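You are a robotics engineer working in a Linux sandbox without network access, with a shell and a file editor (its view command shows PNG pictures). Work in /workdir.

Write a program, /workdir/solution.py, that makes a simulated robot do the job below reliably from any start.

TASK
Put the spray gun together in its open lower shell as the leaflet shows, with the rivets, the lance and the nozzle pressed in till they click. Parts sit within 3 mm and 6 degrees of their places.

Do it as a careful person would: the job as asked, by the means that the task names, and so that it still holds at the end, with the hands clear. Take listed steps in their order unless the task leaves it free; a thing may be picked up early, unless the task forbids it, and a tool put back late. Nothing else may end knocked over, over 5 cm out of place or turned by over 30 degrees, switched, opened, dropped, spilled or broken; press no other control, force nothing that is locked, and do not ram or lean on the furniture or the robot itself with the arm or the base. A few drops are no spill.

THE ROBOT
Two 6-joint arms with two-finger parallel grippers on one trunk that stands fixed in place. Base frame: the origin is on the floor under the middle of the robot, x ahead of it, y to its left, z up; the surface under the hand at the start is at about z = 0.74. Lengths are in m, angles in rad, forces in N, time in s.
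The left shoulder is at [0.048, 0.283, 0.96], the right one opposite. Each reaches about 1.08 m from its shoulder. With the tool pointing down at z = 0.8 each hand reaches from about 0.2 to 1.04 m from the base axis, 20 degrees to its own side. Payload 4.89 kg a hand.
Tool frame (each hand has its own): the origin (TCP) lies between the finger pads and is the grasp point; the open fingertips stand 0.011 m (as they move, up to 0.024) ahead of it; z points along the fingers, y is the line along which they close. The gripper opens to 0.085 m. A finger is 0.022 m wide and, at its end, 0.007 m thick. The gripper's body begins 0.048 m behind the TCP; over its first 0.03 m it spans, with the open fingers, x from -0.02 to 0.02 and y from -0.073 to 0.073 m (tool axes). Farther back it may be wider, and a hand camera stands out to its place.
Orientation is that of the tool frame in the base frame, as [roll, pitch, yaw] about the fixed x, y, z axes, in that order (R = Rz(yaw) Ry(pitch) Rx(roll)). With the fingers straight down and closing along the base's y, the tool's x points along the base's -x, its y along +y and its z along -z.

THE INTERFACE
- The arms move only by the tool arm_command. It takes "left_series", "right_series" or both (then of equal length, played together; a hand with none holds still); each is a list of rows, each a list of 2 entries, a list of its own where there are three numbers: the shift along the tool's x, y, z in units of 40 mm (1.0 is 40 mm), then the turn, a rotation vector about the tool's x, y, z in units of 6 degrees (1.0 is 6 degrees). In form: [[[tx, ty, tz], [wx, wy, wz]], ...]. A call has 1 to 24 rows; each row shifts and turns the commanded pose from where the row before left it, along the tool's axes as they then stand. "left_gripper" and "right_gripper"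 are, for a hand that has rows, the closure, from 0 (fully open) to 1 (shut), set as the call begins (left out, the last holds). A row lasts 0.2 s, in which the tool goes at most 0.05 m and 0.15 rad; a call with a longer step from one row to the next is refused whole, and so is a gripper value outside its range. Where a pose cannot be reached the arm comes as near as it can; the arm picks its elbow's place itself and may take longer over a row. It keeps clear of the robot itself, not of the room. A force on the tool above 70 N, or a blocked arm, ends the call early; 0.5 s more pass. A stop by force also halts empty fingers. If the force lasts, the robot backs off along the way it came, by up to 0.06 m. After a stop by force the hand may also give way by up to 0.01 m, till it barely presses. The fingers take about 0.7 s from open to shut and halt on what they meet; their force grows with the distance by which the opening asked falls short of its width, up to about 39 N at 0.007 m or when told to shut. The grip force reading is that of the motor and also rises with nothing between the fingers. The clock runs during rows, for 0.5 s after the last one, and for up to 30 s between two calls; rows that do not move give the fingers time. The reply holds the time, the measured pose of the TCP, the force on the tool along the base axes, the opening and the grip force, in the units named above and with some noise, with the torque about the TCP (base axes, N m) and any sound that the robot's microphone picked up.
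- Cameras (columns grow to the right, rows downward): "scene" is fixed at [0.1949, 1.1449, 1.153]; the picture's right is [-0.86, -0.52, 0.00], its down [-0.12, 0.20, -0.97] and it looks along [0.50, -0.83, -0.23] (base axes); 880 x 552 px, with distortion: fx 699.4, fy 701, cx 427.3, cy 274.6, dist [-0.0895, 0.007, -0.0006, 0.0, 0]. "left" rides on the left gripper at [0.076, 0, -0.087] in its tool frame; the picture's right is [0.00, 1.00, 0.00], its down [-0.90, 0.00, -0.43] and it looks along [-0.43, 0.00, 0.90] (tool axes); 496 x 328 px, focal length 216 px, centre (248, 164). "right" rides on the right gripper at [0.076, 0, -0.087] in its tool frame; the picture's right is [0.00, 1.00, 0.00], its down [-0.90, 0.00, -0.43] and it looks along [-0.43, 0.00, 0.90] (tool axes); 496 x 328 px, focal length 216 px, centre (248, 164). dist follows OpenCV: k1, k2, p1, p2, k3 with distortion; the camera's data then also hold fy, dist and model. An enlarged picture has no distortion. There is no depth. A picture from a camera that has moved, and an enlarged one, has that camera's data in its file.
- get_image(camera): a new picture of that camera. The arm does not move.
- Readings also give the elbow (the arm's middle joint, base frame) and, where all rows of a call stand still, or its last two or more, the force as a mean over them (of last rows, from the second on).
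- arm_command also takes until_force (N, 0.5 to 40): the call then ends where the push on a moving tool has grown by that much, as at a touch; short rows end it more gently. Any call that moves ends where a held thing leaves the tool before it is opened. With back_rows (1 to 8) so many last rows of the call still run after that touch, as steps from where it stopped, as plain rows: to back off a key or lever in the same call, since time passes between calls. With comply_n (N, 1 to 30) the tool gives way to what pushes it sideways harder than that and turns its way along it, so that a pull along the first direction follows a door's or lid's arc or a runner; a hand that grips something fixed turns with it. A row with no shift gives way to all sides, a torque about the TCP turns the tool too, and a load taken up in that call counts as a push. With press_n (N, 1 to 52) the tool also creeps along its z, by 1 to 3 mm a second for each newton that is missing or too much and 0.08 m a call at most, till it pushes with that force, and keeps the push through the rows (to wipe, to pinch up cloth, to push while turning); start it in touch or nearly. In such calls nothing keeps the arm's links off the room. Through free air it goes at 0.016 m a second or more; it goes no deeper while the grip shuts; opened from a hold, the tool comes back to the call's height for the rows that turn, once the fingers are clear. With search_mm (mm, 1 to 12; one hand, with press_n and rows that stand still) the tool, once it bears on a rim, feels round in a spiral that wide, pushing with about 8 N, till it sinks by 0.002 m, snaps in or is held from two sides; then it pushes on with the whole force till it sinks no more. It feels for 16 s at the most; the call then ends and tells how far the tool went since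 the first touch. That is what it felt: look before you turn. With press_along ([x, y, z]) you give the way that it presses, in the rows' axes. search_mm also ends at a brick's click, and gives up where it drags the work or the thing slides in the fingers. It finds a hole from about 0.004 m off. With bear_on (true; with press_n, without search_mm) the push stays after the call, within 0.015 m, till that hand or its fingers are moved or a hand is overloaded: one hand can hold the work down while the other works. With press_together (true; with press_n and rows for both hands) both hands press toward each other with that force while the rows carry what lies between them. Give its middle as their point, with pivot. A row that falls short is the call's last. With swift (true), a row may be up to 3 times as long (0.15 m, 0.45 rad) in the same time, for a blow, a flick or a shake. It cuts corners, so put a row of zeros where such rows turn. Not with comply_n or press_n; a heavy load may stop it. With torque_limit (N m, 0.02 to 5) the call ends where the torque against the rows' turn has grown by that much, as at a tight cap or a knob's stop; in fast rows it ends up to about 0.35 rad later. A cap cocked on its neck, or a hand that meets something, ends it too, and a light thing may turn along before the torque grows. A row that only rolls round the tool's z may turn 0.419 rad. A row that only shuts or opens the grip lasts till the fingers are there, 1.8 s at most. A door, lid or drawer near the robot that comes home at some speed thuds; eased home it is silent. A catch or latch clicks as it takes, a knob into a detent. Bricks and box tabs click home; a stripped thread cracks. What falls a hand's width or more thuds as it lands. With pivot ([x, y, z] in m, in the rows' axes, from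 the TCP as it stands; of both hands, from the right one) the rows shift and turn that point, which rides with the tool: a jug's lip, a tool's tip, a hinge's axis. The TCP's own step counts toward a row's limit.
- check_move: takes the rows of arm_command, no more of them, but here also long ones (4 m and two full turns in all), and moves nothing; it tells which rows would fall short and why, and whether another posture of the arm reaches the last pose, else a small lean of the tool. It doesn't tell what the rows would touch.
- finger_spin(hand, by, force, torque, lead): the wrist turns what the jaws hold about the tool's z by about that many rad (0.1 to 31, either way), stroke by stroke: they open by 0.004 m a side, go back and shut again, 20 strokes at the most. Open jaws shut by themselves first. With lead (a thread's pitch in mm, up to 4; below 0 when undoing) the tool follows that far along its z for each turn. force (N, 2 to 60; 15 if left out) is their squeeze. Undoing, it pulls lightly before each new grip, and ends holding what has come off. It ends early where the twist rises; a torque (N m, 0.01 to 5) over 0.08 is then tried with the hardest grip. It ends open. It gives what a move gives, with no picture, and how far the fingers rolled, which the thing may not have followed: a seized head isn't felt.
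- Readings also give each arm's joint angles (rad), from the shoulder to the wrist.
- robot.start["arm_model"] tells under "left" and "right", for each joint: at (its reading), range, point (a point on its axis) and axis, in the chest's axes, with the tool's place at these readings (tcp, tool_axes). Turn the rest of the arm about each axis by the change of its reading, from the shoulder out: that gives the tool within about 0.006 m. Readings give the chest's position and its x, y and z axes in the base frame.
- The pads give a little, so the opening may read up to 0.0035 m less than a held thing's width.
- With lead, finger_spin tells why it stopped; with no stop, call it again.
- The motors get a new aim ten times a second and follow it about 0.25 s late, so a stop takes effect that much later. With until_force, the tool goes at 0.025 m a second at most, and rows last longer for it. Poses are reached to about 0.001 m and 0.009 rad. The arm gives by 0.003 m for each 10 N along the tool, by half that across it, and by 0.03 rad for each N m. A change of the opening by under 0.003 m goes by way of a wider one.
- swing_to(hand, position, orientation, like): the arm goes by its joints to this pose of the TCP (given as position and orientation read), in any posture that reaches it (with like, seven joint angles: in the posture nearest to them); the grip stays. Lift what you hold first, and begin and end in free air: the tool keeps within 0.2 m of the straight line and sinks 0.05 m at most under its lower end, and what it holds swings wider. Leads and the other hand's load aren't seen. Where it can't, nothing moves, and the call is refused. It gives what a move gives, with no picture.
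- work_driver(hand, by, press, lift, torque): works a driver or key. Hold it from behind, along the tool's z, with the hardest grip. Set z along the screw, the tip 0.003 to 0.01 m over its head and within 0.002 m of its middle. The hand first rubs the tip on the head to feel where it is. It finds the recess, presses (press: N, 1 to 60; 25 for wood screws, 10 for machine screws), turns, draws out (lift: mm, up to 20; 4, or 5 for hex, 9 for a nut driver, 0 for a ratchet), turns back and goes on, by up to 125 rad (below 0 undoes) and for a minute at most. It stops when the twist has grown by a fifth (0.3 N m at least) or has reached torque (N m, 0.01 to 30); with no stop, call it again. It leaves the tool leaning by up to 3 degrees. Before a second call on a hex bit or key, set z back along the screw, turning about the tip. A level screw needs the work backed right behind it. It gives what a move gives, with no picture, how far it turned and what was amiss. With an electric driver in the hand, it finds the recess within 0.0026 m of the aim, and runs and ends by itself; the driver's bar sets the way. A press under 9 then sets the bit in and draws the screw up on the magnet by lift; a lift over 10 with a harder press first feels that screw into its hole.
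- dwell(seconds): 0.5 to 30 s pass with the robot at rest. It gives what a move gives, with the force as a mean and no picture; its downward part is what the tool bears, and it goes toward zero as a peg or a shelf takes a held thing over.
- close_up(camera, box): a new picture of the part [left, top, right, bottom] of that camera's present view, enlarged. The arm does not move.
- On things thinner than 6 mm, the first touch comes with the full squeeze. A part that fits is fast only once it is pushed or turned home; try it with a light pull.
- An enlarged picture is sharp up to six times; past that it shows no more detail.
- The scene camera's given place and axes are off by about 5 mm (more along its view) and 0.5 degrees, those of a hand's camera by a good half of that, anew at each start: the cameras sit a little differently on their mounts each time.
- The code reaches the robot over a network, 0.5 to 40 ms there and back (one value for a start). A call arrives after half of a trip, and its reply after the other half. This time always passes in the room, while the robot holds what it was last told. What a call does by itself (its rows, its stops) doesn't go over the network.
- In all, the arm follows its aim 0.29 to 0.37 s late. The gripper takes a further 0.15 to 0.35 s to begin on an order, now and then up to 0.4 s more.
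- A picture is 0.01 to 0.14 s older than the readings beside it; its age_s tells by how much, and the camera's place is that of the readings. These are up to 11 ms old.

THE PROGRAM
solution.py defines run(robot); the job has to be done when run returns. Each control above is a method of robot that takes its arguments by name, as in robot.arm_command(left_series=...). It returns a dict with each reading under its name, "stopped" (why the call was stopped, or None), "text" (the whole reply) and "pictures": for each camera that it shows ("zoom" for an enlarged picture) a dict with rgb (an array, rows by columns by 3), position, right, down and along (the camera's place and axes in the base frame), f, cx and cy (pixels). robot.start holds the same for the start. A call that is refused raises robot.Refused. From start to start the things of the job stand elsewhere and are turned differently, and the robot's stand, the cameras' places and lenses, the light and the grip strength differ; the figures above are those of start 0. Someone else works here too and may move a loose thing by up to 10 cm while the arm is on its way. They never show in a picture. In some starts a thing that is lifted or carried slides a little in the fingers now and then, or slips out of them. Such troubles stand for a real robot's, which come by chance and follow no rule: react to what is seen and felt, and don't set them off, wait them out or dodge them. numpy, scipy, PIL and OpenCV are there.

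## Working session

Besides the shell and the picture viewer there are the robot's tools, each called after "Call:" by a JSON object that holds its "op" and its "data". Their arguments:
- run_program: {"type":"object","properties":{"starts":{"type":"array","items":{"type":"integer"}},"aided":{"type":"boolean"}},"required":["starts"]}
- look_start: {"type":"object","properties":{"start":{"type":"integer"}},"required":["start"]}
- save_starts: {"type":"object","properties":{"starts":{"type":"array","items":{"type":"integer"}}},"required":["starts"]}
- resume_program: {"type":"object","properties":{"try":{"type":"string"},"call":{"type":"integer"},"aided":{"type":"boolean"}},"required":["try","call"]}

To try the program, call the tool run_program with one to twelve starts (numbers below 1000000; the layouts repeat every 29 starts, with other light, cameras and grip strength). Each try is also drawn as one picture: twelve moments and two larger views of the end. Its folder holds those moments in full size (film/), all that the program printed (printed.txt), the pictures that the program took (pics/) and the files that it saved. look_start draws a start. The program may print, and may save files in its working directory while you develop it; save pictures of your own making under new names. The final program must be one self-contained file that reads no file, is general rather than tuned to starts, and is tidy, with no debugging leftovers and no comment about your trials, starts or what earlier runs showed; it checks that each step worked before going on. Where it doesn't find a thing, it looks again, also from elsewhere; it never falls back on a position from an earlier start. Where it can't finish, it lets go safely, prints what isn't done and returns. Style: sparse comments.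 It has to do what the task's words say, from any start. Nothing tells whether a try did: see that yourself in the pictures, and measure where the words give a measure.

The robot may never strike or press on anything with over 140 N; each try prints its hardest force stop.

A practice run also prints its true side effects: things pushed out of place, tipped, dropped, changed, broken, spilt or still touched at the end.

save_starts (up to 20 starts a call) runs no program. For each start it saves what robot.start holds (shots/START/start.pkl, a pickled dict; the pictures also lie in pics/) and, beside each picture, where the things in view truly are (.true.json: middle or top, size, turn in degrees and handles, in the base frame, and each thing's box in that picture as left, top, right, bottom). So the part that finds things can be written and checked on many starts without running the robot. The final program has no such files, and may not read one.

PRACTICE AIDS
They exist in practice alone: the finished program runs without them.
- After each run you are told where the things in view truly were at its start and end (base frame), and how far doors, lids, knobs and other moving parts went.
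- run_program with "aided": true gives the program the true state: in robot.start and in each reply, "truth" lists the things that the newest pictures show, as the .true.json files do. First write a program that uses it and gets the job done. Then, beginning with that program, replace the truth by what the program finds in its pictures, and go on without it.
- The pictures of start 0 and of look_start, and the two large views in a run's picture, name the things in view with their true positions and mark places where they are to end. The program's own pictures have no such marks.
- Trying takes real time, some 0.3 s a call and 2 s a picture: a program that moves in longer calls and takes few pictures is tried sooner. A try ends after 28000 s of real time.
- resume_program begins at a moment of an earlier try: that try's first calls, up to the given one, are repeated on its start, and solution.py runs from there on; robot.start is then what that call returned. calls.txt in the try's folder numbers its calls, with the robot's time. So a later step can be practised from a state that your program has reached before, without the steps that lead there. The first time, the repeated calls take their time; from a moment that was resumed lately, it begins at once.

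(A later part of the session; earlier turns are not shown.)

View /workdir/pics/s1.png

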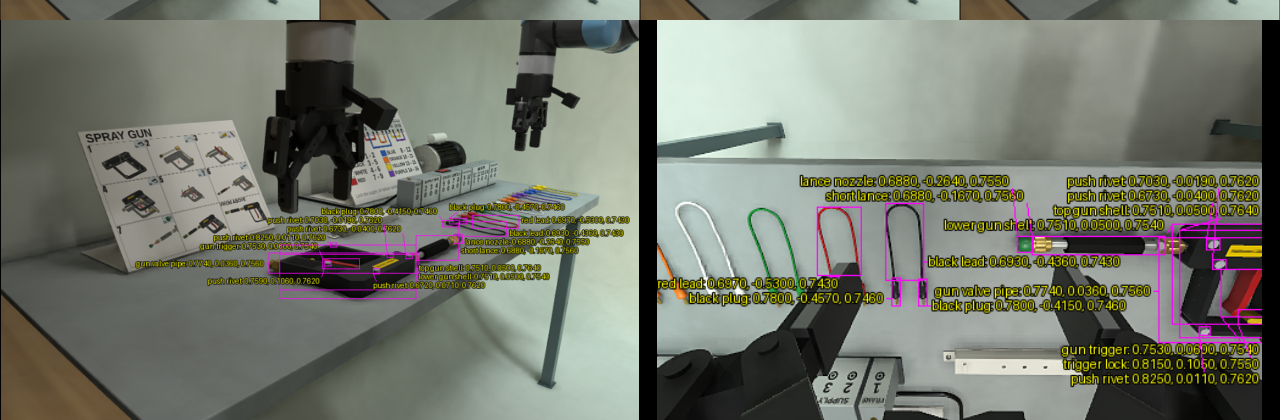

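```bash
cd /workdir && ls dev && cat mk.sh && cat dev/p0_head.py dev/p1_shape.py dev/p2_parts.py
```

```text
ba.py
ba2.py
base0.py
e1.py
e10.py
e11.py
e12.py
e2.py
e3.py
e4.py
e5.py
e6.py
e7.py
e8.py
e9.py
e_res.py
lib.py
mount0.pkl
p0_head.py
p1_shape.py
p2_parts.py
p3_fit.py
p4_find.py
p5_arm.py
p6_job.py
p6_old.py
poses0.pkl
refine.py
tools.py
x_dev.py
#!/bin/bash
cd /workdir/dev; cat p0_head.py p1_shape.py p2_parts.py p3_fit.py $( [ -f p4_find.py ] && echo p4_find.py ) p5_arm.py "$@" > ../solution.py; python3 -m py_compile ../solution.py
"""Assembles the spray gun: pipe, trigger lock, trigger, top shell, five rivets, lance, nozzle.

Parts are found by colour and outline in the hand cameras' pictures, then measured by fitting
their edges. Poses are 4x4 matrices in metres; the parts' drawings are in millimetres.
"""
import cv2
import numpy as np
from scipy.ndimage import maximum_filter1d
from scipy.spatial.transform import Rotation

MM = 0.001
DEG = np.pi / 180
UP = np.array([0.0, 0.0, 1.0])
inv = np.linalg.inv
norm = np.linalg.norm


# ---------------------------------------------------------------- geometry

def pose(position=(0, 0, 0), axes=None):
    T = np.eye(4)
    T[:3, 3] = position
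    if axes is not None:
        T[:3, :3] = axes
    return T


def turn(vector):
    return pose(axes=Rotation.from_rotvec(vector).as_matrix())


def shift(x=0.0, y=0.0, z=0.0):
    return pose((x, y, z))


def rx(a):
    return turn((a, 0, 0))


def ry(a):
    return turn((0, a, 0))


def rz(a):
    return turn((0, 0, a))


def from_twist(x):
    return pose(x[:3]) @ turn(x[3:])


def to_twist(T):
    return np.r_[T[:3, 3], Rotation.from_matrix(T[:3, :3]).as_rotvec()]


def apply(T, points):
    return np.asarray(points, float) @ T[:3, :3].T + T[:3, 3]


def unit(v):
    return np.asarray(v, float) / np.maximum(norm(v, axis=-1, keepdims=True), 1e-12)


def frame(position, z, x):
    """The pose with its z along z and its x as near to x as can be."""
    z = unit(z)
    y = unit(np.cross(z, x))
    return pose(position, np.column_stack([np.cross(y, z), y, z]))


def above(T, height):
    return shift(z=height) @ T


def heading(T):
    return np.arctan2(T[1, 0], T[0, 0])


def wrap(a):
    return (a + np.pi) % (2 * np.pi) - np.pi


def between(A, B, share):
    step = to_twist(inv(A) @ B)
    return A @ from_twist(share * step)


def gap(A, B):
    step = to_twist(inv(A) @ B)
    return norm(step[:3]), norm(step[3:])


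# ---------------------------------------------------------------- part models

TABLE, BLACK, HOLE, STEEL, GREY, RED, YELLOW, GREEN, WHITE, FINGER = range(10)
ALONG_X = ry(np.pi / 2)


class Shape:
    """Flat faces and the edges between them, given in mm."""

    def __init__(self):
        self.faces, self.stuff, self.edge_list = [], [], []

    def face(self, loops, stuff, place):
        self.faces.append([apply(place, np.asarray(loop, float) * MM) for loop in loops])
        self.stuff.append(stuff)
        return len(self.faces) - 1

    def edge(self, a, b, one, other, place, weight):
        self.edge_list.append((*apply(place, np.array([a, b]) * MM), one, other, weight))

    def prism(self, loops, z0, z1, stuff, place=np.eye(4), weight=1.0, foot=1.0, lid=None):
        """The first loop is the outline, the others are openings; foot weighs the lower edges."""
        loops = [np.asarray(loop, float) for loop in loops]
        loops = [loop if (cv2.contourArea(np.float32(loop), True) > 0) == (i == 0) else loop[::-1]
                 for i, loop in enumerate(loops)]
        low, high = ([np.c_[loop, np.full(len(loop), z)] for loop in loops] for z in (z0, z1))
        top = self.face(high, lid or stuff, place)
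        bottom = self.face([loop[::-1] for loop in low], stuff, place)
        for a, b in zip(low, high):
            walls = [self.face([[a[i - 1], a[i], b[i], b[i - 1]]], stuff, place) for i in range(len(a))]
            for i, side in enumerate(walls):
                self.edge(b[i - 1], b[i], top, side, place, weight)
                self.edge(a[i - 1], a[i], bottom, side, place, foot)
                self.edge(a[i - 1], b[i - 1], walls[i - 1], side, place, weight)
        return self

    def loft(self, rings, stuff, place=np.eye(4), weight=1.0):
        """A closed body through rings that run anticlockwise about a rising z."""
        band = [self.face([rings[0][::-1]], stuff, place)] * len(rings[0])
        for a, b in zip(rings, rings[1:]):
            walls = [self.face([[a[i - 1], a[i], b[i], b[i - 1]]], stuff, place) for i in range(len(a))]
            for i, side in enumerate(walls):
                self.edge(a[i - 1], a[i], band[i], side, place, weight)
                self.edge(a[i - 1], b[i - 1], walls[i - 1], side, place, weight)
            band = walls
        cap = self.face([rings[-1]], stuff, place)
        for i, side in enumerate(band):
            self.edge(rings[-1][i - 1], rings[-1][i], side, cap, place, weight)
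        return self

    def lathe(self, profile, stuff, place=np.eye(4), sides=24, weight=1.0):
        rings = [np.c_[circle(0, 0, r, sides), np.full(sides, z)] for z, r in profile]
        return self.loft(rings, stuff, place, weight)

    def patch(self, outline, z, stuff, place=np.eye(4), weight=1.0):
        ring = np.c_[outline, np.full(len(outline), z + 0.05)]
        face = self.face([ring], stuff, place)
        for i in range(len(ring)):
            self.edge(ring[i - 1], ring[i], face, face, place, weight)
        return self

    def done(self):
        self.stuff = np.array(self.stuff)
        self.normals = unit([np.cross(f[0], np.roll(f[0], -1, 0)).sum(0) for f in self.faces])
        self.anchors = np.array([f[0][0] for f in self.faces])
        self.corners = np.concatenate([loop for f in self.faces for loop in f])
        self.following = np.concatenate([np.roll(loop, -1, 0) for f in self.faces for loop in f])
        self.owner = np.concatenate([np.full(len(loop), i) for i, f in enumerate(self.faces) for loop in f])
        self.a, self.b, self.one, self.other, self.weight = map(np.array, zip(*self.edge_list))
        self.middle = (self.corners.min(0) + self.corners.max(0)) / 2
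        self.dots = np.concatenate([np.linspace(a, b, 2 + int(norm(a - b) / (4 * MM))) for a, b in zip(self.a, self.b)])
        return self


def circle(x, y, r, sides=24):
    a = np.arange(sides) * 2 * np.pi / sides
    return np.c_[x + r * np.cos(a), y + r * np.sin(a)]


def box(x0, x1, y0, y1):
    return np.array([(x0, y0), (x1, y0), (x1, y1), (x0, y1)], float)


def arc(x, y, r, start, end, count):
    a = np.linspace(start, end, count) * DEG
    return list(np.c_[x + r * np.cos(a), y + r * np.sin(a)])


def at_mm(x, y, z=0.0):
    return shift(x * MM, y * MM, z * MM)


# The gun's frame: origin in the middle of the lower shell's underside, x toward the handle, y toward the top.
SHELL_HEIGHT = 16
OUTLINE = [(-106.4, 43.1), (-106.6, 80), (-104.8, 83.9), (-100.5, 85.9), (-10, 89.2), (68, 89.5), (71.3, 88.2),
           (84.2, 74.7), (85.8, 70.9), (81.4, 37.4), (107.2, -81), (105.9, -86.4), (101, -89.3), (65, -88.4),
           (-26.9, -88.7), (-30, -87.8), (-34.3, -83.5), (-38.1, -83.8), (-44.2, -81.4), (-47, -75.1), (-46.2, -72.1),
           (-49.9, -67.1), (-64.7, 37.1), (-100.6, 36.9), (-104.7, 38.7)]
GUARD = [(-54.8, 37.2), (34.5, 37.5), (60.5, -78.6), (-25.1, -79), (-29.3, -74.2), (-31, -69), (-36.1, -66.2),
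         (-40.4, -63.7)]
HOLES = [(-90.8, 76.6), (-69.6, 46.7), (20.2, 79.1), (56.1, -7.5), (-38.1, -74.9)]
TRIGGER_PIN, LOCK_PIN = (4.4, 46.9), (70.3, -63.4)
LABEL = (-62.8, 3.4, 56.7, 73.9)
TRIGGER_BAR = [(-4.9, -5), (-2.9, -31), (3.4, -62.6), (6.6, -87.4), (2.9, -98.8), (3.2, -102.5), (6, -105),
               (10, -105), (12.8, -102.1), (17.3, -88.2), (13.8, -61), (7.6, -29.7), (5.5, -4.2)]
PIPE_SEAT = (40.3, 61.8, 16)
PLUG_LENGTH = 15.5
NOZZLE_CAP = [(-16.1, 8.9), (-13.1, 10.95), (-0.9, 10.95), (0.2, 9.9)]
RIVET_HEAD = [(0, 6.3), (4.6, 6.3), (5.9, 5)]
RACK_RIVETS = [(x, 0, 30) for x in (-108, -72, -36, 0, 36)]
RACK_NOZZLE = (93, 0, 32.8)
DIM = dict(hole=3.24, pin=3.0, pin_top=28.1, spigot=20, hub=6.73, bore=3.5, lock_len=32.8, lock_w=4.43, height=19.8,
           block=33.2, bw=11.5, bh=10.7, tube=5.1, barrel=149.7, cl=28, cr=10.67, kr=11.25, hx=20.6, slant=12.23, hlen=159.7, hexl=14.5,
           hexr=12.7, thr=8.8, thl=10.2, l0=-96, l1=-68, lt=6.2, s0=-49.2, s1=51.8, sr=13.2, n0=71.1, n1=79.8, nr=8.7, plug=5.45,
           l2=95.1, cap=10.95, cap0=-16.1, cap1=0.2, nplug=5.5, nend=16.1, head=6.3, shank=2.8, headh=5.9, capf=8.9, ch0=3, ch1=1.1, capb=9.9, r0=-120, r1=120, rw=20, rh=22, fl=23.5, fw=12, fh=2.5)


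def lower_shell():
    s = Shape().prism([OUTLINE, GUARD], 0, SHELL_HEIGHT, BLACK, foot=0.3)
    for x, y in HOLES:
        s.lathe([(SHELL_HEIGHT, 4.9), (DIM['spigot'], 4.5)], BLACK, at_mm(x, y), 8, 0)
        s.patch(circle(x, y, DIM['hole'], 16), DIM['spigot'], HOLE, weight=0.5)
    for x, y in (TRIGGER_PIN, LOCK_PIN):
        s.lathe([(SHELL_HEIGHT, DIM['pin']), (DIM['pin_top'] - 1.5, DIM['pin']), (DIM['pin_top'], 2)], STEEL, at_mm(x, y), 16)
    return s.done()


def top_shell(height=SHELL_HEIGHT):
    s = Shape().prism([OUTLINE, GUARD], 0, height, BLACK, foot=0.3)
    for x, y in HOLES:
        s.patch(circle(x, y, DIM['hole'], 16), height, HOLE)
    return s.patch(box(*LABEL), height, YELLOW).done()


def lever(outline, stuff):
    s = Shape().prism([outline], 0, DIM['height'], stuff, foot=0.5)
    return s.patch(circle(0, 0, DIM['bore'], 16), DIM['height'], HOLE, weight=0.5).done()


def trigger():
    return lever(arc(0, 0, DIM['hub'], -20, 210, 12) + TRIGGER_BAR, RED)


def lock():
    return lever(arc(0, 0, DIM['hub'], -139, 139, 14) + arc(-DIM['lock_len'], 0, DIM['lock_w'], 90, 270, 7), YELLOW)


def coupler(s, mouth):
    """The brass socket, with its mouth at this x and open toward -x."""
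    D = DIM
    return s.lathe([(0, D['cr'] - 1.5), (1.5, D['cr']), (4, D['kr']), (18, D['kr']), (19, D['cr'] - 0.3),
                    (D['cl'] - 3.5, D['cr'] - 0.3), (D['cl'], 6.5)], YELLOW, at_mm(mouth, 0) @ ALONG_X)


def pipe():
    D = DIM
    s = Shape()
    rings = [np.c_[arc(D['block'] - 2, D['bw'] - 2, r, 0, 90, 3) + arc(2, D['bw'] - 2, r, 90, 180, 3)
                   + arc(2, 2 - D['bw'], r, 180, 270, 3) + arc(D['block'] - 2, 2 - D['bw'], r, 270, 360, 3), [z] * 12]
             for z, r in ((-D['bh'], 0.6), (1.4 - D['bh'], 2), (D['bh'] - 1.4, 2), (D['bh'], 0.6))]
    s.loft(rings, YELLOW)
    s.lathe([(-D['barrel'], D['tube']), (0, D['tube'])], STEEL, ALONG_X, weight=0.3)
    coupler(s, -D['barrel'] - D['cl'])
    down = at_mm(D['hx'], 0) @ rz((D['slant'] - 90) * DEG) @ ALONG_X
    s.lathe([(9, D['tube']), (D['hlen'], D['tube'])], STEEL, down, weight=0.3)
    a, b = D['hlen'], D['hlen'] + D['hexl']
    s.lathe([(a, D['hexr'] - 1.5), (a + 1, D['hexr']), (b - 1, D['hexr']), (b, D['hexr'] - 1.5)], YELLOW, down @ rz(np.pi / 6), 6)
    return s.lathe([(b, D['thr']), (b + D['thl'] - 1, D['thr']), (b + D['thl'], D['thr'] - 1)], YELLOW, down).done()


def lance():
    D = DIM
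    s = coupler(Shape(), D['l0'])
    s.lathe([(D['l0'] + D['cl'], D['lt']), (D['n0'], D['lt'])], STEEL, ALONG_X, weight=0.3)
    s.lathe([(D['s0'], D['sr'] - 2), (D['s0'] + 2, D['sr']), (D['s1'] - 2, D['sr']), (D['s1'], D['sr'] - 2)], BLACK, ALONG_X @ rz(np.pi / 6), 6)
    s.lathe([(D['n0'], D['nr']), (D['n1'], D['nr'])], STEEL, ALONG_X @ rz(np.pi / 6), 6, 0.3)
    return s.lathe([(D['n1'], D['plug']), (D['l2'] - 1.5, D['plug']), (D['l2'], D['plug'] - 1.5)], STEEL, ALONG_X, weight=0.3).done()


def nozzle():
    s = Shape().lathe(NOZZLE_CAP, GREEN, ALONG_X)
    return s.lathe([(0.2, 5.5), (14.6, 5.5), (16.1, 4)], STEEL, ALONG_X, weight=0.3).done()


def rivet():
    return Shape().lathe(RIVET_HEAD, GREY).lathe([(-26, 1.8), (-24, 2.8), (0, 2.8)], GREY).done()


def rack(loaded):
    s = Shape().prism([box(-120, 120, -20, 20)], 0, 22, TABLE, weight=0.4, foot=0, lid=WHITE)
    for x in (-143.5, 120):
        s.prism([box(x, x + 23.5, -12, 12)], 0, 2.5, TABLE, weight=0.4, foot=0, lid=WHITE)
    if loaded:
        s.lathe(NOZZLE_CAP, GREEN, at_mm(*RACK_NOZZLE) @ ALONG_X, weight=2)
        for place in RACK_RIVETS:
            s.lathe(RIVET_HEAD, GREY, at_mm(*place))
    return s.done()


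def finger_shape(opening):
    """A little more than the fingers and their links hide, in the tool frame."""
    w, tip = opening / MM / 2, finger_reach(opening) / MM
    knuckle = np.interp(w, [0, 20, 43], [58, 68, 76])
    s = Shape().prism([box(-22, 22, -40, 40)], -70, -53, FINGER)
    for side in (1, -1):
        pad = [(w - 0.3, tip + 0.7), (w + 8, tip + 0.7), (w + 8, tip - 39), (w - 0.3, tip - 39)]
        links = [(w + 7, tip - 6), (w + 13, tip - 14), (w + 15, tip - 37), (w + 32, tip - 48), (knuckle, -62),
                 (knuckle, -75), (14, -75), (w + 3, tip - 42)]
        for outline, half in ((pad, 11.5), (links, 12)):
            s.prism([np.array(outline) * (side, 1)], -half, half, FINGER, frame((0, 0, 0), (1, 0, 0), (0, 1, 0)))
    return s.done()


def finger_reach(opening):
    """How far the fingertips stand ahead of the TCP."""
    lean = np.arcsin(opening / 0.114 - np.sin(6 * DEG))
    return 0.024 - 0.057 * max(np.cos(6 * DEG) - np.cos(lean), 0)
```

```bash
cd /workdir && cat dev/p3_fit.py dev/p4_find.py
```

```text
# ---------------------------------------------------------------- fitting models to pictures

CAMERA = frame((0.076, 0, -0.087), (-0.4293, 0, 0.9032), (0, 1, 0))
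FOCAL, WIDTH, HEIGHT = 215.64, 496, 328
BRIGHT, REDNESS, YELLOWNESS, GREENNESS, PALLOR, BLUENESS = range(6)
CHANNELS = np.float32([[1 / 3, 1 / 3, 1 / 3], [1, -0.5, -0.5], [0.5, 0.5, -1], [-0.7, 1, -0.3], [0.7, 0.7, -0.8],
                       [-2, -1, 3]])
HUE = {RED: REDNESS, YELLOW: YELLOWNESS, GREEN: GREENNESS, WHITE: PALLOR}
SHADE = {HOLE: 0, BLACK: 1}


class Lens:
    """How a hand's camera sits on the tool, and the gains that make its table grey."""

    def __init__(self):
        self.mount = CAMERA.copy()
        self.gains = np.ones(3, np.float32)


class View:
    def __init__(self, picture, tool, opening, lens):
        self.rgb = picture['rgb']
        self.f, self.centre = picture['f'], np.array([picture['cx'], picture['cy']]) - 0.5
        self.tool, self.opening, self.lens = tool, opening, lens
        self.fingers = Body(finger_shape(opening), np.eye(4), lens)
        self.blurred = {}

    @property
    def camera(self):
        return self.tool @ self.lens.mount

    def pixels(self, seen):
        return self.centre + self.f * seen[..., :2] / np.maximum(seen[..., 2:], 0.005)

    def project(self, points):
        return self.pixels(apply(inv(self.camera), points))

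    def rays(self, pixels):
        return np.concatenate([(pixels - self.centre) / self.f, np.ones_like(pixels[..., :1])], -1)

    def inside(self, pixels, margin):
        return ((pixels > margin) & (pixels < np.array(self.rgb.shape[1::-1]) - 1 - margin)).all(-1)

    def colours(self, blur):
        if blur not in self.blurred:
            self.blurred[blur] = cv2.GaussianBlur(self.rgb * self.lens.gains, (0, 0), blur)
        return self.blurred[blur]


class Body:
    """A shape at a pose: in the base frame, or in the tool frame of the hand whose lens is given."""

    def __init__(self, shape, T, held_by=None):
        self.shape, self.T, self.held_by = shape, T, held_by
        self.pivot = np.eye(4)

    def seen_from(self, view):
        return inv(view.lens.mount if self.held_by is view.lens else view.camera) @ self.T


class Scenery:
    """The faces that a view sees from the front."""

    def __init__(self, view, bodies):
        self.view = view
        starts, ends, owner, planes, stuff = [], [], [], [], []
        count = 0
        for body in bodies:
            s, T = body.shape, body.seen_from(view)
            normals = s.normals @ T[:3, :3].T
            offset = (normals * apply(T, s.anchors)).sum(1)
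            front = offset < -1e-7
            keep = front[s.owner]
            starts.append(view.pixels(apply(T, s.corners[keep])))
            ends.append(view.pixels(apply(T, s.following[keep])))
            owner.append(count + (np.cumsum(front) - 1)[s.owner[keep]])
            planes.append(normals[front] / offset[front, None])
            stuff.append(s.stuff[front])
            count += front.sum()
        self.a, self.b = np.float32(np.concatenate(starts)), np.float32(np.concatenate(ends))
        self.first = np.flatnonzero(np.diff(np.concatenate(owner), prepend=-1))
        self.planes, self.stuff = np.concatenate(planes), np.concatenate(stuff)

    def nearest(self, pixels):
        """The depth and the stuff of the nearest face at each pixel."""
        u, v = np.float32(pixels).T[:, :, None]
        a, d = self.a, self.b - self.a
        slope = d[:, 0] / np.where(d[:, 1] == 0, np.float32(1), d[:, 1])
        crossed = ((a[:, 1] > v) != (self.b[:, 1] > v)) & (u < a[:, 0] + (v - a[:, 1]) * slope)
        nearness = np.logical_xor.reduceat(crossed, self.first, 1) * (self.view.rays(pixels) @ self.planes.T)
        best = nearness.max(1)
        return 1 / np.maximum(best, 1e-3), np.where(best > 0, self.stuff[nearness.argmax(1)], TABLE)


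def contrast(ahead, behind):
    """The channel that shows an edge between two stuffs, and its sign (0: either); None if there is none."""
    if ahead == behind or FINGER in (ahead, behind):
        return None
    if {ahead, behind} == {GREY, WHITE}:
        return BLUENESS, 1 if ahead == GREY else -1
    if HOLE not in (ahead, behind):
        for stuff, channel in HUE.items():
            if stuff in (ahead, behind):
                return channel, 1 if stuff == ahead else -1
    return BRIGHT, np.sign(SHADE.get(ahead, 2) - SHADE.get(behind, 2))


CONTRAST = np.array([[contrast(a, b) or (-1, 0) for b in range(FINGER + 1)] for a in range(FINGER + 1)])


def outline_samples(view, body, scenery, spacing):
    """Points on the body's visible edges: in its frame, in the picture, their normals, contrast and weight."""
    s, T = body.shape, body.seen_from(view)
    front = ((s.normals @ T[:3, :3].T) * apply(T, s.anchors)).sum(1) < 0
    marked = (s.one == s.other) | (s.stuff[s.one] != s.stuff[s.other])
    use = (front[s.one] != front[s.other]) | (marked & front[s.one])
    use &= (apply(T, s.a)[:, 2] > 0.02) & (apply(T, s.b)[:, 2] > 0.02) & (s.weight > 0)
    a, b = s.a[use], s.b[use]
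    run = view.pixels(apply(T, b)) - view.pixels(apply(T, a))
    length = np.minimum(norm(run, axis=1), 3000) + 1e-9
    total = np.cumsum(length)
    marks = np.arange(spacing / 2, total[-1] if len(total) else 0, spacing)
    k = np.searchsorted(total, marks)
    points = b[k] + (a[k] - b[k]) * ((total[k] - marks) / length[k])[:, None]
    seen = apply(T, points)
    pixels = view.pixels(seen)
    keep = view.inside(pixels, 5)
    keep[keep] = scenery.nearest(pixels[keep])[0] > seen[keep, 2] - 0.4 * MM
    points, pixels, k = points[keep], pixels[keep], k[keep]
    normals = unit(run[k][:, ::-1] * [1, -1])
    kind = CONTRAST[scenery.nearest(pixels + 1.5 * normals)[1], scenery.nearest(pixels - 1.5 * normals)[1]]
    keep = kind[:, 0] >= 0
    return points[keep], pixels[keep], normals[keep], kind[keep], s.weight[use][k][keep]


def find_edges(view, pixels, normals, kind, reach):
    """How far along each normal the picture's edge lies (px), and how strong it is."""
    blur = 0.7 if reach < 8 else 1.3
    steps = np.arange(-int(reach) - 2, int(reach) + 3)
    line = pixels[:, None] + steps[:, None] * normals[:, None]
    aside = 1.5 * normals[:, None, ::-1] * [1, -1]
    profile = sum(cv2.remap(view.colours(blur), np.float32(line + k * aside), None, cv2.INTER_LINEAR,
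                            borderMode=cv2.BORDER_REPLICATE) for k in (-1, 0, 1)) / 3
    rows = np.arange(len(pixels))
    profile = (profile * CHANNELS[kind[:, 0], None]).sum(2)
    slope = (profile[:, 2:] - profile[:, :-2]) * blur
    slope = np.where(kind[:, 1:] == 0, abs(slope), slope * kind[:, 1:])
    left, mid, right = slope[:, :-2], slope[:, 1:-1], slope[:, 2:]
    merit = np.where((mid >= left) & (mid > right), np.maximum(mid, 0), 0)
    best = (merit * np.exp(-0.5 * (steps[2:-2] / (0.7 * reach)) ** 2)).argmax(1)
    left, mid, right = left[rows, best], mid[rows, best], right[rows, best]
    fine = np.clip(0.5 * (left - right) / np.minimum(left - 2 * mid + right, -1e-6), -0.5, 0.5)
    return steps[2:-2][best] + fine, merit[rows, best]


class Matches:
    """Edge points of one body paired with edges in one view."""

    def __init__(self, view, body, scenery, reach, spacing):
        self.view, self.body = view, body
        self.points, pixels, self.normals, kind, self.weight = outline_samples(view, body, scenery, spacing)
        self.count = len(pixels)
        if self.count:
            depth = np.median(apply(body.seen_from(view), self.points)[:, 2])
            self.pixel = depth / view.f
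            offset, strength = find_edges(view, pixels, self.normals, kind, np.clip(reach / self.pixel, 2, 60))
            self.target = pixels + offset[:, None] * self.normals
            self.trust = strength ** 2 / (strength ** 2 + 8.0 ** 2)

    def errors(self):
        """Distances (m) to the matched edges, and their slopes by the body's pose and by the camera's mount."""
        T = self.body.seen_from(self.view)
        seen = apply(T, self.points)
        error = ((self.view.pixels(seen) - self.target) * self.normals).sum(1) * seen[:, 2] / self.view.f
        slope = np.c_[self.normals, -(self.normals * seen[:, :2]).sum(1) / seen[:, 2]]
        local, arms = slope @ (T @ self.body.pivot)[:3, :3], apply(inv(self.body.pivot), self.points)
        return error, np.c_[local, np.cross(arms, local)], -np.c_[slope, np.cross(seen, slope)]


def fit(views, free, others=(), reach=(4, 2, 1, 0.6), lenses=(), spacing=6):
    """Moves the free bodies, given as (body, spread about its pivot), and the lenses' mounts
    till the models' edges lie on the pictures'. Returns the share of each body's edges that then agree."""
    bodies = [body for body, _ in free]
    homes = [body.T @ body.pivot for body in bodies] + [CAMERA] * len(lenses)
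    spread = np.concatenate([s for _, s in free] + [[4 * MM] * 3 + [0.5 * DEG] * 3] * len(lenses))
    matches = []
    for width in reach:
        matches = []
        for view in views:
            scenery = Scenery(view, [*bodies, *others, view.fingers])
            matches += [Matches(view, body, scenery, width * MM, spacing) for body in bodies]
        matches = [m for m in matches if m.count]
        for share in (0.6, 0.4, 0.25, 0.2):
            now = [body.T @ body.pivot for body in bodies] + [lens.mount for lens in lenses]
            H = np.diag(spread ** -2.0)
            g = H @ np.concatenate([to_twist(inv(home) @ T) for home, T in zip(homes, now)])
            for m in matches:
                error, by_body, by_mount = m.errors()
                J = np.zeros((m.count, len(spread)))
                k = 6 * bodies.index(m.body)
                J[:, k:k + 6] = by_body
                if m.view.lens in lenses:
                    k = 6 * (len(bodies) + lenses.index(m.view.lens))
                    J[:, k:k + 6] = by_mount
                scale = max(share * width * MM, 0.5 * m.pixel)
                w = m.weight * m.trust / (1 + (error / scale) ** 2) ** 2 / (1.5 * m.pixel + 0.3 * MM) ** 2
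                H += J.T @ (J * w[:, None])
                g += J.T @ (w * error)
            step = -np.linalg.solve(H, g).reshape(-1, 6)
            for body, x in zip(bodies, step):
                body.T = body.T @ body.pivot @ from_twist(x) @ inv(body.pivot)
            for lens, x in zip(lenses, step[len(bodies):]):
                lens.mount = lens.mount @ from_twist(x)
    return [agreement([m for m in matches if m.body is body]) for body in bodies]


def agreement(matches):
    hits = sum((m.weight * (abs(m.errors()[0]) < 0.2 * MM + 0.7 * m.pixel) * (m.trust > 0.2)).sum() for m in matches)
    return hits / (sum(m.weight.sum() for m in matches) + 5)


# ---------------------------------------------------------------- finding parts by colour

CELL = 2 * MM
BENCH = (0.45, 1.12, -0.62, 0.68)


def ramp(value, none, full):
    return np.clip((value - none) / (full - none), 0, 1)


def covered(view, bodies):
    mask = np.zeros(view.rgb.shape[:2], np.uint8)
    for body in bodies:
        T = body.seen_from(view)
        for face in body.shape.faces:
            cv2.fillPoly(mask, [np.int32(view.pixels(apply(T, loop)).round()) for loop in face], 1)
    return cv2.dilate(mask, np.ones((5, 5), np.uint8)) > 0


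def stuff_maps(view, others):
    """How much each pixel looks like each of the telling stuffs."""
    hidden = covered(view, [view.fingers, *others])
    r, g, b = view.colours(0.7).transpose(2, 0, 1)
    bright = (r + g + b) / 3
    level = np.percentile(bright[~hidden | hidden.all()], 65)
    scale = bright + 0.15 * level
    maps = {RED: ramp((r - g - np.maximum(g - b, 0)) / scale, 0.08, 0.25),
            YELLOW: ramp((np.minimum(r, g) - b) / scale, 0.12, 0.3),
            GREEN: ramp((g - np.maximum(r, b)) / scale, 0.1, 0.25)}
    plain = 1 - np.maximum.reduce(list(maps.values()))
    maps[BLACK] = ramp(bright / level, 0.68, 0.48) * plain
    maps[WHITE] = ramp(bright / level, 1.0, 1.2) * plain
    return {stuff: np.float32(image * ~hidden) for stuff, image in maps.items()}


def templates(shape, stuffs):
    """For each stuff, weights that favour it where the shape shows it from above and refuse it all round."""
    half = int(norm(shape.corners[:, :2] - shape.middle[:2], axis=1).max() / CELL) + 8
    plan = np.zeros((2 * half + 1,) * 2, np.uint8)
    for i in sorted(np.flatnonzero(shape.normals[:, 2] > 0.01), key=lambda i: shape.faces[i][0][:, 2].mean()):
        loops = [np.int32(16 * (half + (loop[:, :2] - shape.middle[:2]) / CELL)) for loop in shape.faces[i]]
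        cv2.fillPoly(plan, loops, int(shape.stuff[i]), shift=4)
    shown = {stuff: np.uint8(plan == stuff) for stuff in stuffs if (plan == stuff).any()}
    total = sum(np.sqrt(mask.sum()) for mask in shown.values())
    weights = {}
    for stuff, mask in shown.items():
        ring = (cv2.distanceTransform(1 - mask, cv2.DIST_L2, 3) < 7) & (mask == 0)
        weights[stuff] = np.float32((mask / mask.sum() - ring / ring.sum()) * np.sqrt(mask.sum()) / total)
    return weights


def sightings(view, shape, height, others=(), count=3):
    """The likeliest level poses, with their scores, of a shape whose origin lies at this height."""
    plane = height + 0.75 * shape.corners[:, 2].max()
    x, y = np.meshgrid(np.arange(*BENCH[:2], CELL), np.arange(*BENCH[2:], CELL))
    seen = apply(inv(view.camera), np.dstack([x, y, np.full(x.shape, plane)]))
    pixels = np.float32(view.pixels(seen))
    rows, columns = np.nonzero(view.inside(pixels, 0) & (seen[..., 2] > 0))
    if not len(rows):
        return []
    crop = np.s_[rows.min():rows.max() + 1, columns.min():columns.max() + 1]
    x, y, pixels = x[crop], y[crop], pixels[crop]
    maps = stuff_maps(view, others)
    weights = templates(shape, maps)
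    blur = max(0.3, 0.4 * CELL * view.f / np.median(seen[rows, columns, 2]))
    plans = {s: cv2.remap(cv2.GaussianBlur(maps[s], (0, 0), blur), pixels, None, cv2.INTER_LINEAR) for s in weights}
    size = len(next(iter(weights.values())))
    angles = np.linspace(-180, 180, int(np.clip(size, 36, 90)), endpoint=False)
    scores = np.zeros((len(angles), *x.shape), np.float32)
    for score, angle in zip(scores, angles):
        spin = cv2.getRotationMatrix2D((size // 2, size // 2), -angle, 1)
        for s in weights:
            score += cv2.filter2D(plans[s], -1, cv2.warpAffine(weights[s], spin, (size, size)),
                                  borderType=cv2.BORDER_CONSTANT)
    found = []
    for _ in range(count):
        k, i, j = np.unravel_index(scores.argmax(), scores.shape)
        T = shift(x[i, j], y[i, j], height) @ rz(angles[k] * DEG) @ shift(*-shape.middle[:2])
        found.append((float(scores[k, i, j]), T))
        scores[abs(wrap((angles - angles[k]) * DEG)) < 0.6, max(i - 10, 0):i + 11, max(j - 10, 0):j + 11] = -1
    return found


def balance(view):
    """Sets the lens's gains so that the greater part of this view, the table, is grey."""
    colour = np.median(view.rgb[~covered(view, [view.fingers])], axis=0)
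    view.lens.gains = np.float32(colour.mean() / colour)
```

```bash
cd /workdir && cat dev/p5_arm.py
```

```text
# ---------------------------------------------------------------- arms

STILL = np.zeros(6)
DOWN = ry(np.pi)


class Trouble(Exception):
    """The job can't go on."""


class Mishap(Exception):
    """A step went wrong in a way that another try may mend."""


class Kinematics:
    def __init__(self, start, name):
        model = start['arm_model'][name]
        chest = pose(start['chest position'], np.transpose(start['chest axes']))
        self.real = np.flatnonzero(norm(model['axis'], axis=1) > 0.5)
        self.rest, self.limits = np.array(model['at'])[self.real], np.array(model['range'])[self.real]
        self.points = apply(chest, model['point'])[self.real]
        self.axes = unit(model['axis'])[self.real] @ chest[:3, :3].T
        self.tool = chest @ pose(model['tcp'], np.transpose(model['tool_axes']))

    def forward(self, q):
        T, axes, points = np.eye(4), [], []
        for axis, point, angle in zip(self.axes, self.points, q - self.rest):
            axes.append(T[:3, :3] @ axis)
            points.append(apply(T, point))
            R = cv2.Rodrigues(axis * angle)[0]
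            T = T @ pose(point - R @ point, R)
        T = T @ self.tool
        return T, np.c_[np.cross(axes, T[:3, 3] - np.array(points)), axes].T

    def solve(self, target):
        """The joint angles for this pose with the elbow up and the wrist as at rest, or None."""
        q = self.rest.copy()
        for _ in range(30):
            T, J = self.forward(q)
            error = np.r_[target[:3, 3] - T[:3, 3], cv2.Rodrigues(target[:3, :3] @ T[:3, :3].T)[0].ravel()]
            if norm(error) < 1e-3:
                q[5] = wrap(q[5])
                return q
            step = J.T @ np.linalg.solve(J @ J.T + 1e-4 * np.eye(6), error)
            q += step * min(1, 0.6 / abs(step).max())
            q[2] = max(q[2], 0.1)
        return None

    def ease(self, target):
        """How far (rad) the joints stay from their stops and from the stretched arm; below 0 if out of reach."""
        q = self.solve(target)
        if q is None:
            return -1.0
        room = np.minimum(q - self.limits[:, 0], self.limits[:, 1] - q) + [0, 0, 0, 0, 0, 0.2]
        return min(room.min(), 0.6 * abs(np.sin(q[4])) + 0.12)

    def route(self, start, end):
        """Poses along the straight way that turn the wrist the way round that its stops allow."""
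        a, b = self.solve(start), self.solve(end)
        if a is None or b is None or abs(a[5] - b[5]) < 2:
            return [end]
        return [pose((start + k * (end - start))[:3, 3], self.forward(a + k * (b - a))[0][:3, :3])
                for k in (1 / 3, 2 / 3)] + [end]


class Arm:
    def __init__(self, cell, name):
        self.cell, self.name = cell, name
        self.kinematics = Kinematics(cell.robot.start, name)
        self.lens = Lens()
        self.aim = self.tool
        self.load = None

    def reading(self, key):
        return np.array(self.cell.latest[f'{self.name}_{key}'])

    @property
    def tool(self):
        return pose(self.reading('position'), Rotation.from_euler('xyz', self.reading('orientation')).as_matrix())

    @property
    def opening(self):
        return float(self.reading('grip_width'))

    def command(self, twists, opening=None, **options):
        """One call; keeps track of the commanded pose and returns why it stopped early, or None."""
        options[f'{self.name}_series'] = [[list(x[:3] / 0.04), list(x[3:] / (6 * DEG))] for x in twists]
        if opening is not None:
            options[f'{self.name}_gripper'] = closure_for(opening)
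        reply = self.cell.latest = self.cell.robot.arm_command(**options)
        self.cell.snaps += 'snap' in str(reply.get('heard'))
        for x in twists:
            self.aim = self.aim @ from_twist(x)
        short = reply['stopped'] or ('out of reach' if 'out of reach' in reply['text'] else None)
        if short:
            self.aim = self.tool
        if self.load is not None and self.opening < self.load - 0.004:
            self.load = None
            raise Mishap(f'the {self.name} hand lost what it held')
        return short

    def move(self, *path, step=0.04, rest=0, **options):
        """Runs through these poses; returns why it stopped early, or None."""
        stops = waypoints([self.aim, *path], step)
        twists = [to_twist(inv(a) @ b) for a, b in zip(stops, stops[1:])] + [STILL] * rest
        for i in range(0, len(twists), 24):
            stopped = self.command(twists[i:i + 24], **options)
            if stopped:
                return stopped
        return None

    def reach(self, *path, **options):
        """Runs through these poses and makes sure that it came to rest at the last."""
        stopped = self.move(*path, rest=4, **options)
        miss, twist = gap(self.tool, path[-1])
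        if stopped or miss > 0.008 or twist > 3 * DEG:
            raise Mishap(f'the {self.name} hand did not arrive')

    def travel(self, target, opening=None):
        """Goes to a pose by way of a height that clears what lies on the table."""
        start, end = self.aim, target
        if norm((start - end)[:2, 3]) > 0.03:
            start, end = (above(T, max(self.cell.table + 0.105 - T[2, 3], 0)) for T in (start, end))
        self.reach(start, *self.kinematics.route(start, end), target, step=0.045, opening=opening)

    def settle(self, target, within=0.4 * MM, point=(0, 0, 0), tries=6):
        """Corrects the pose till this point of the tool is where the target puts it."""
        for _ in range(tries):
            miss = norm(apply(self.tool, point) - apply(target, point))
            if miss < within and gap(self.tool, target)[1] < 0.5 * DEG:
                break
            self.move(between(self.tool, target, 0.8) @ inv(self.tool) @ self.aim, step=0.005, rest=3)

    def grip(self, opening):
        self.load = None
        self.command([STILL] * 7, opening)

    def picture(self, points=None):
        """A whole view, or an enlarged one round these points."""
        robot = self.cell.robot
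        if points is None:
            picture = robot.get_image(camera=self.name)['pictures'][self.name]
        else:
            seen = apply(inv(self.tool @ self.lens.mount), points)
            size = np.array([WIDTH, HEIGHT])
            pixels = np.clip(size / 2 + FOCAL * seen[:, :2] / np.maximum(seen[:, 2:], 0.02), 0, size)
            half = size / 2 * np.clip((np.ptp(pixels, axis=0) * 1.1 / size).max() + 0.03, 1 / 6, 1)
            middle = np.clip((pixels.min(0) + pixels.max(0)) / 2, half, size - half)
            window = [float(v) for v in (*(middle - half), *(middle + half))]
            picture = robot.close_up(camera=self.name, box=window)['pictures']['zoom']
        axes = frame((0, 0, 0), picture['along'], picture['right'])[:3, :3] @ CAMERA[:3, :3].T
        return View(picture, pose(self.reading('position'), axes), self.opening, self.lens)


def closure_for(opening):
    return float(np.interp(opening, [0, 0.0083, 0.0173, 0.034, 0.059, 0.085], [1, 0.9, 0.8, 0.6, 0.3, 0]))


def waypoints(path, step):
    """Poses no more than a step apart through these."""
    stops = path[:1]
    for here, target in zip(path, path[1:]):
        length, angle = gap(here, target)
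        count = int(max(length / step, angle / min(0.14, 8 * step)) + 0.999)
        stops += [between(here, target, (k + 1) / count) for k in range(count)]
    return stops
```

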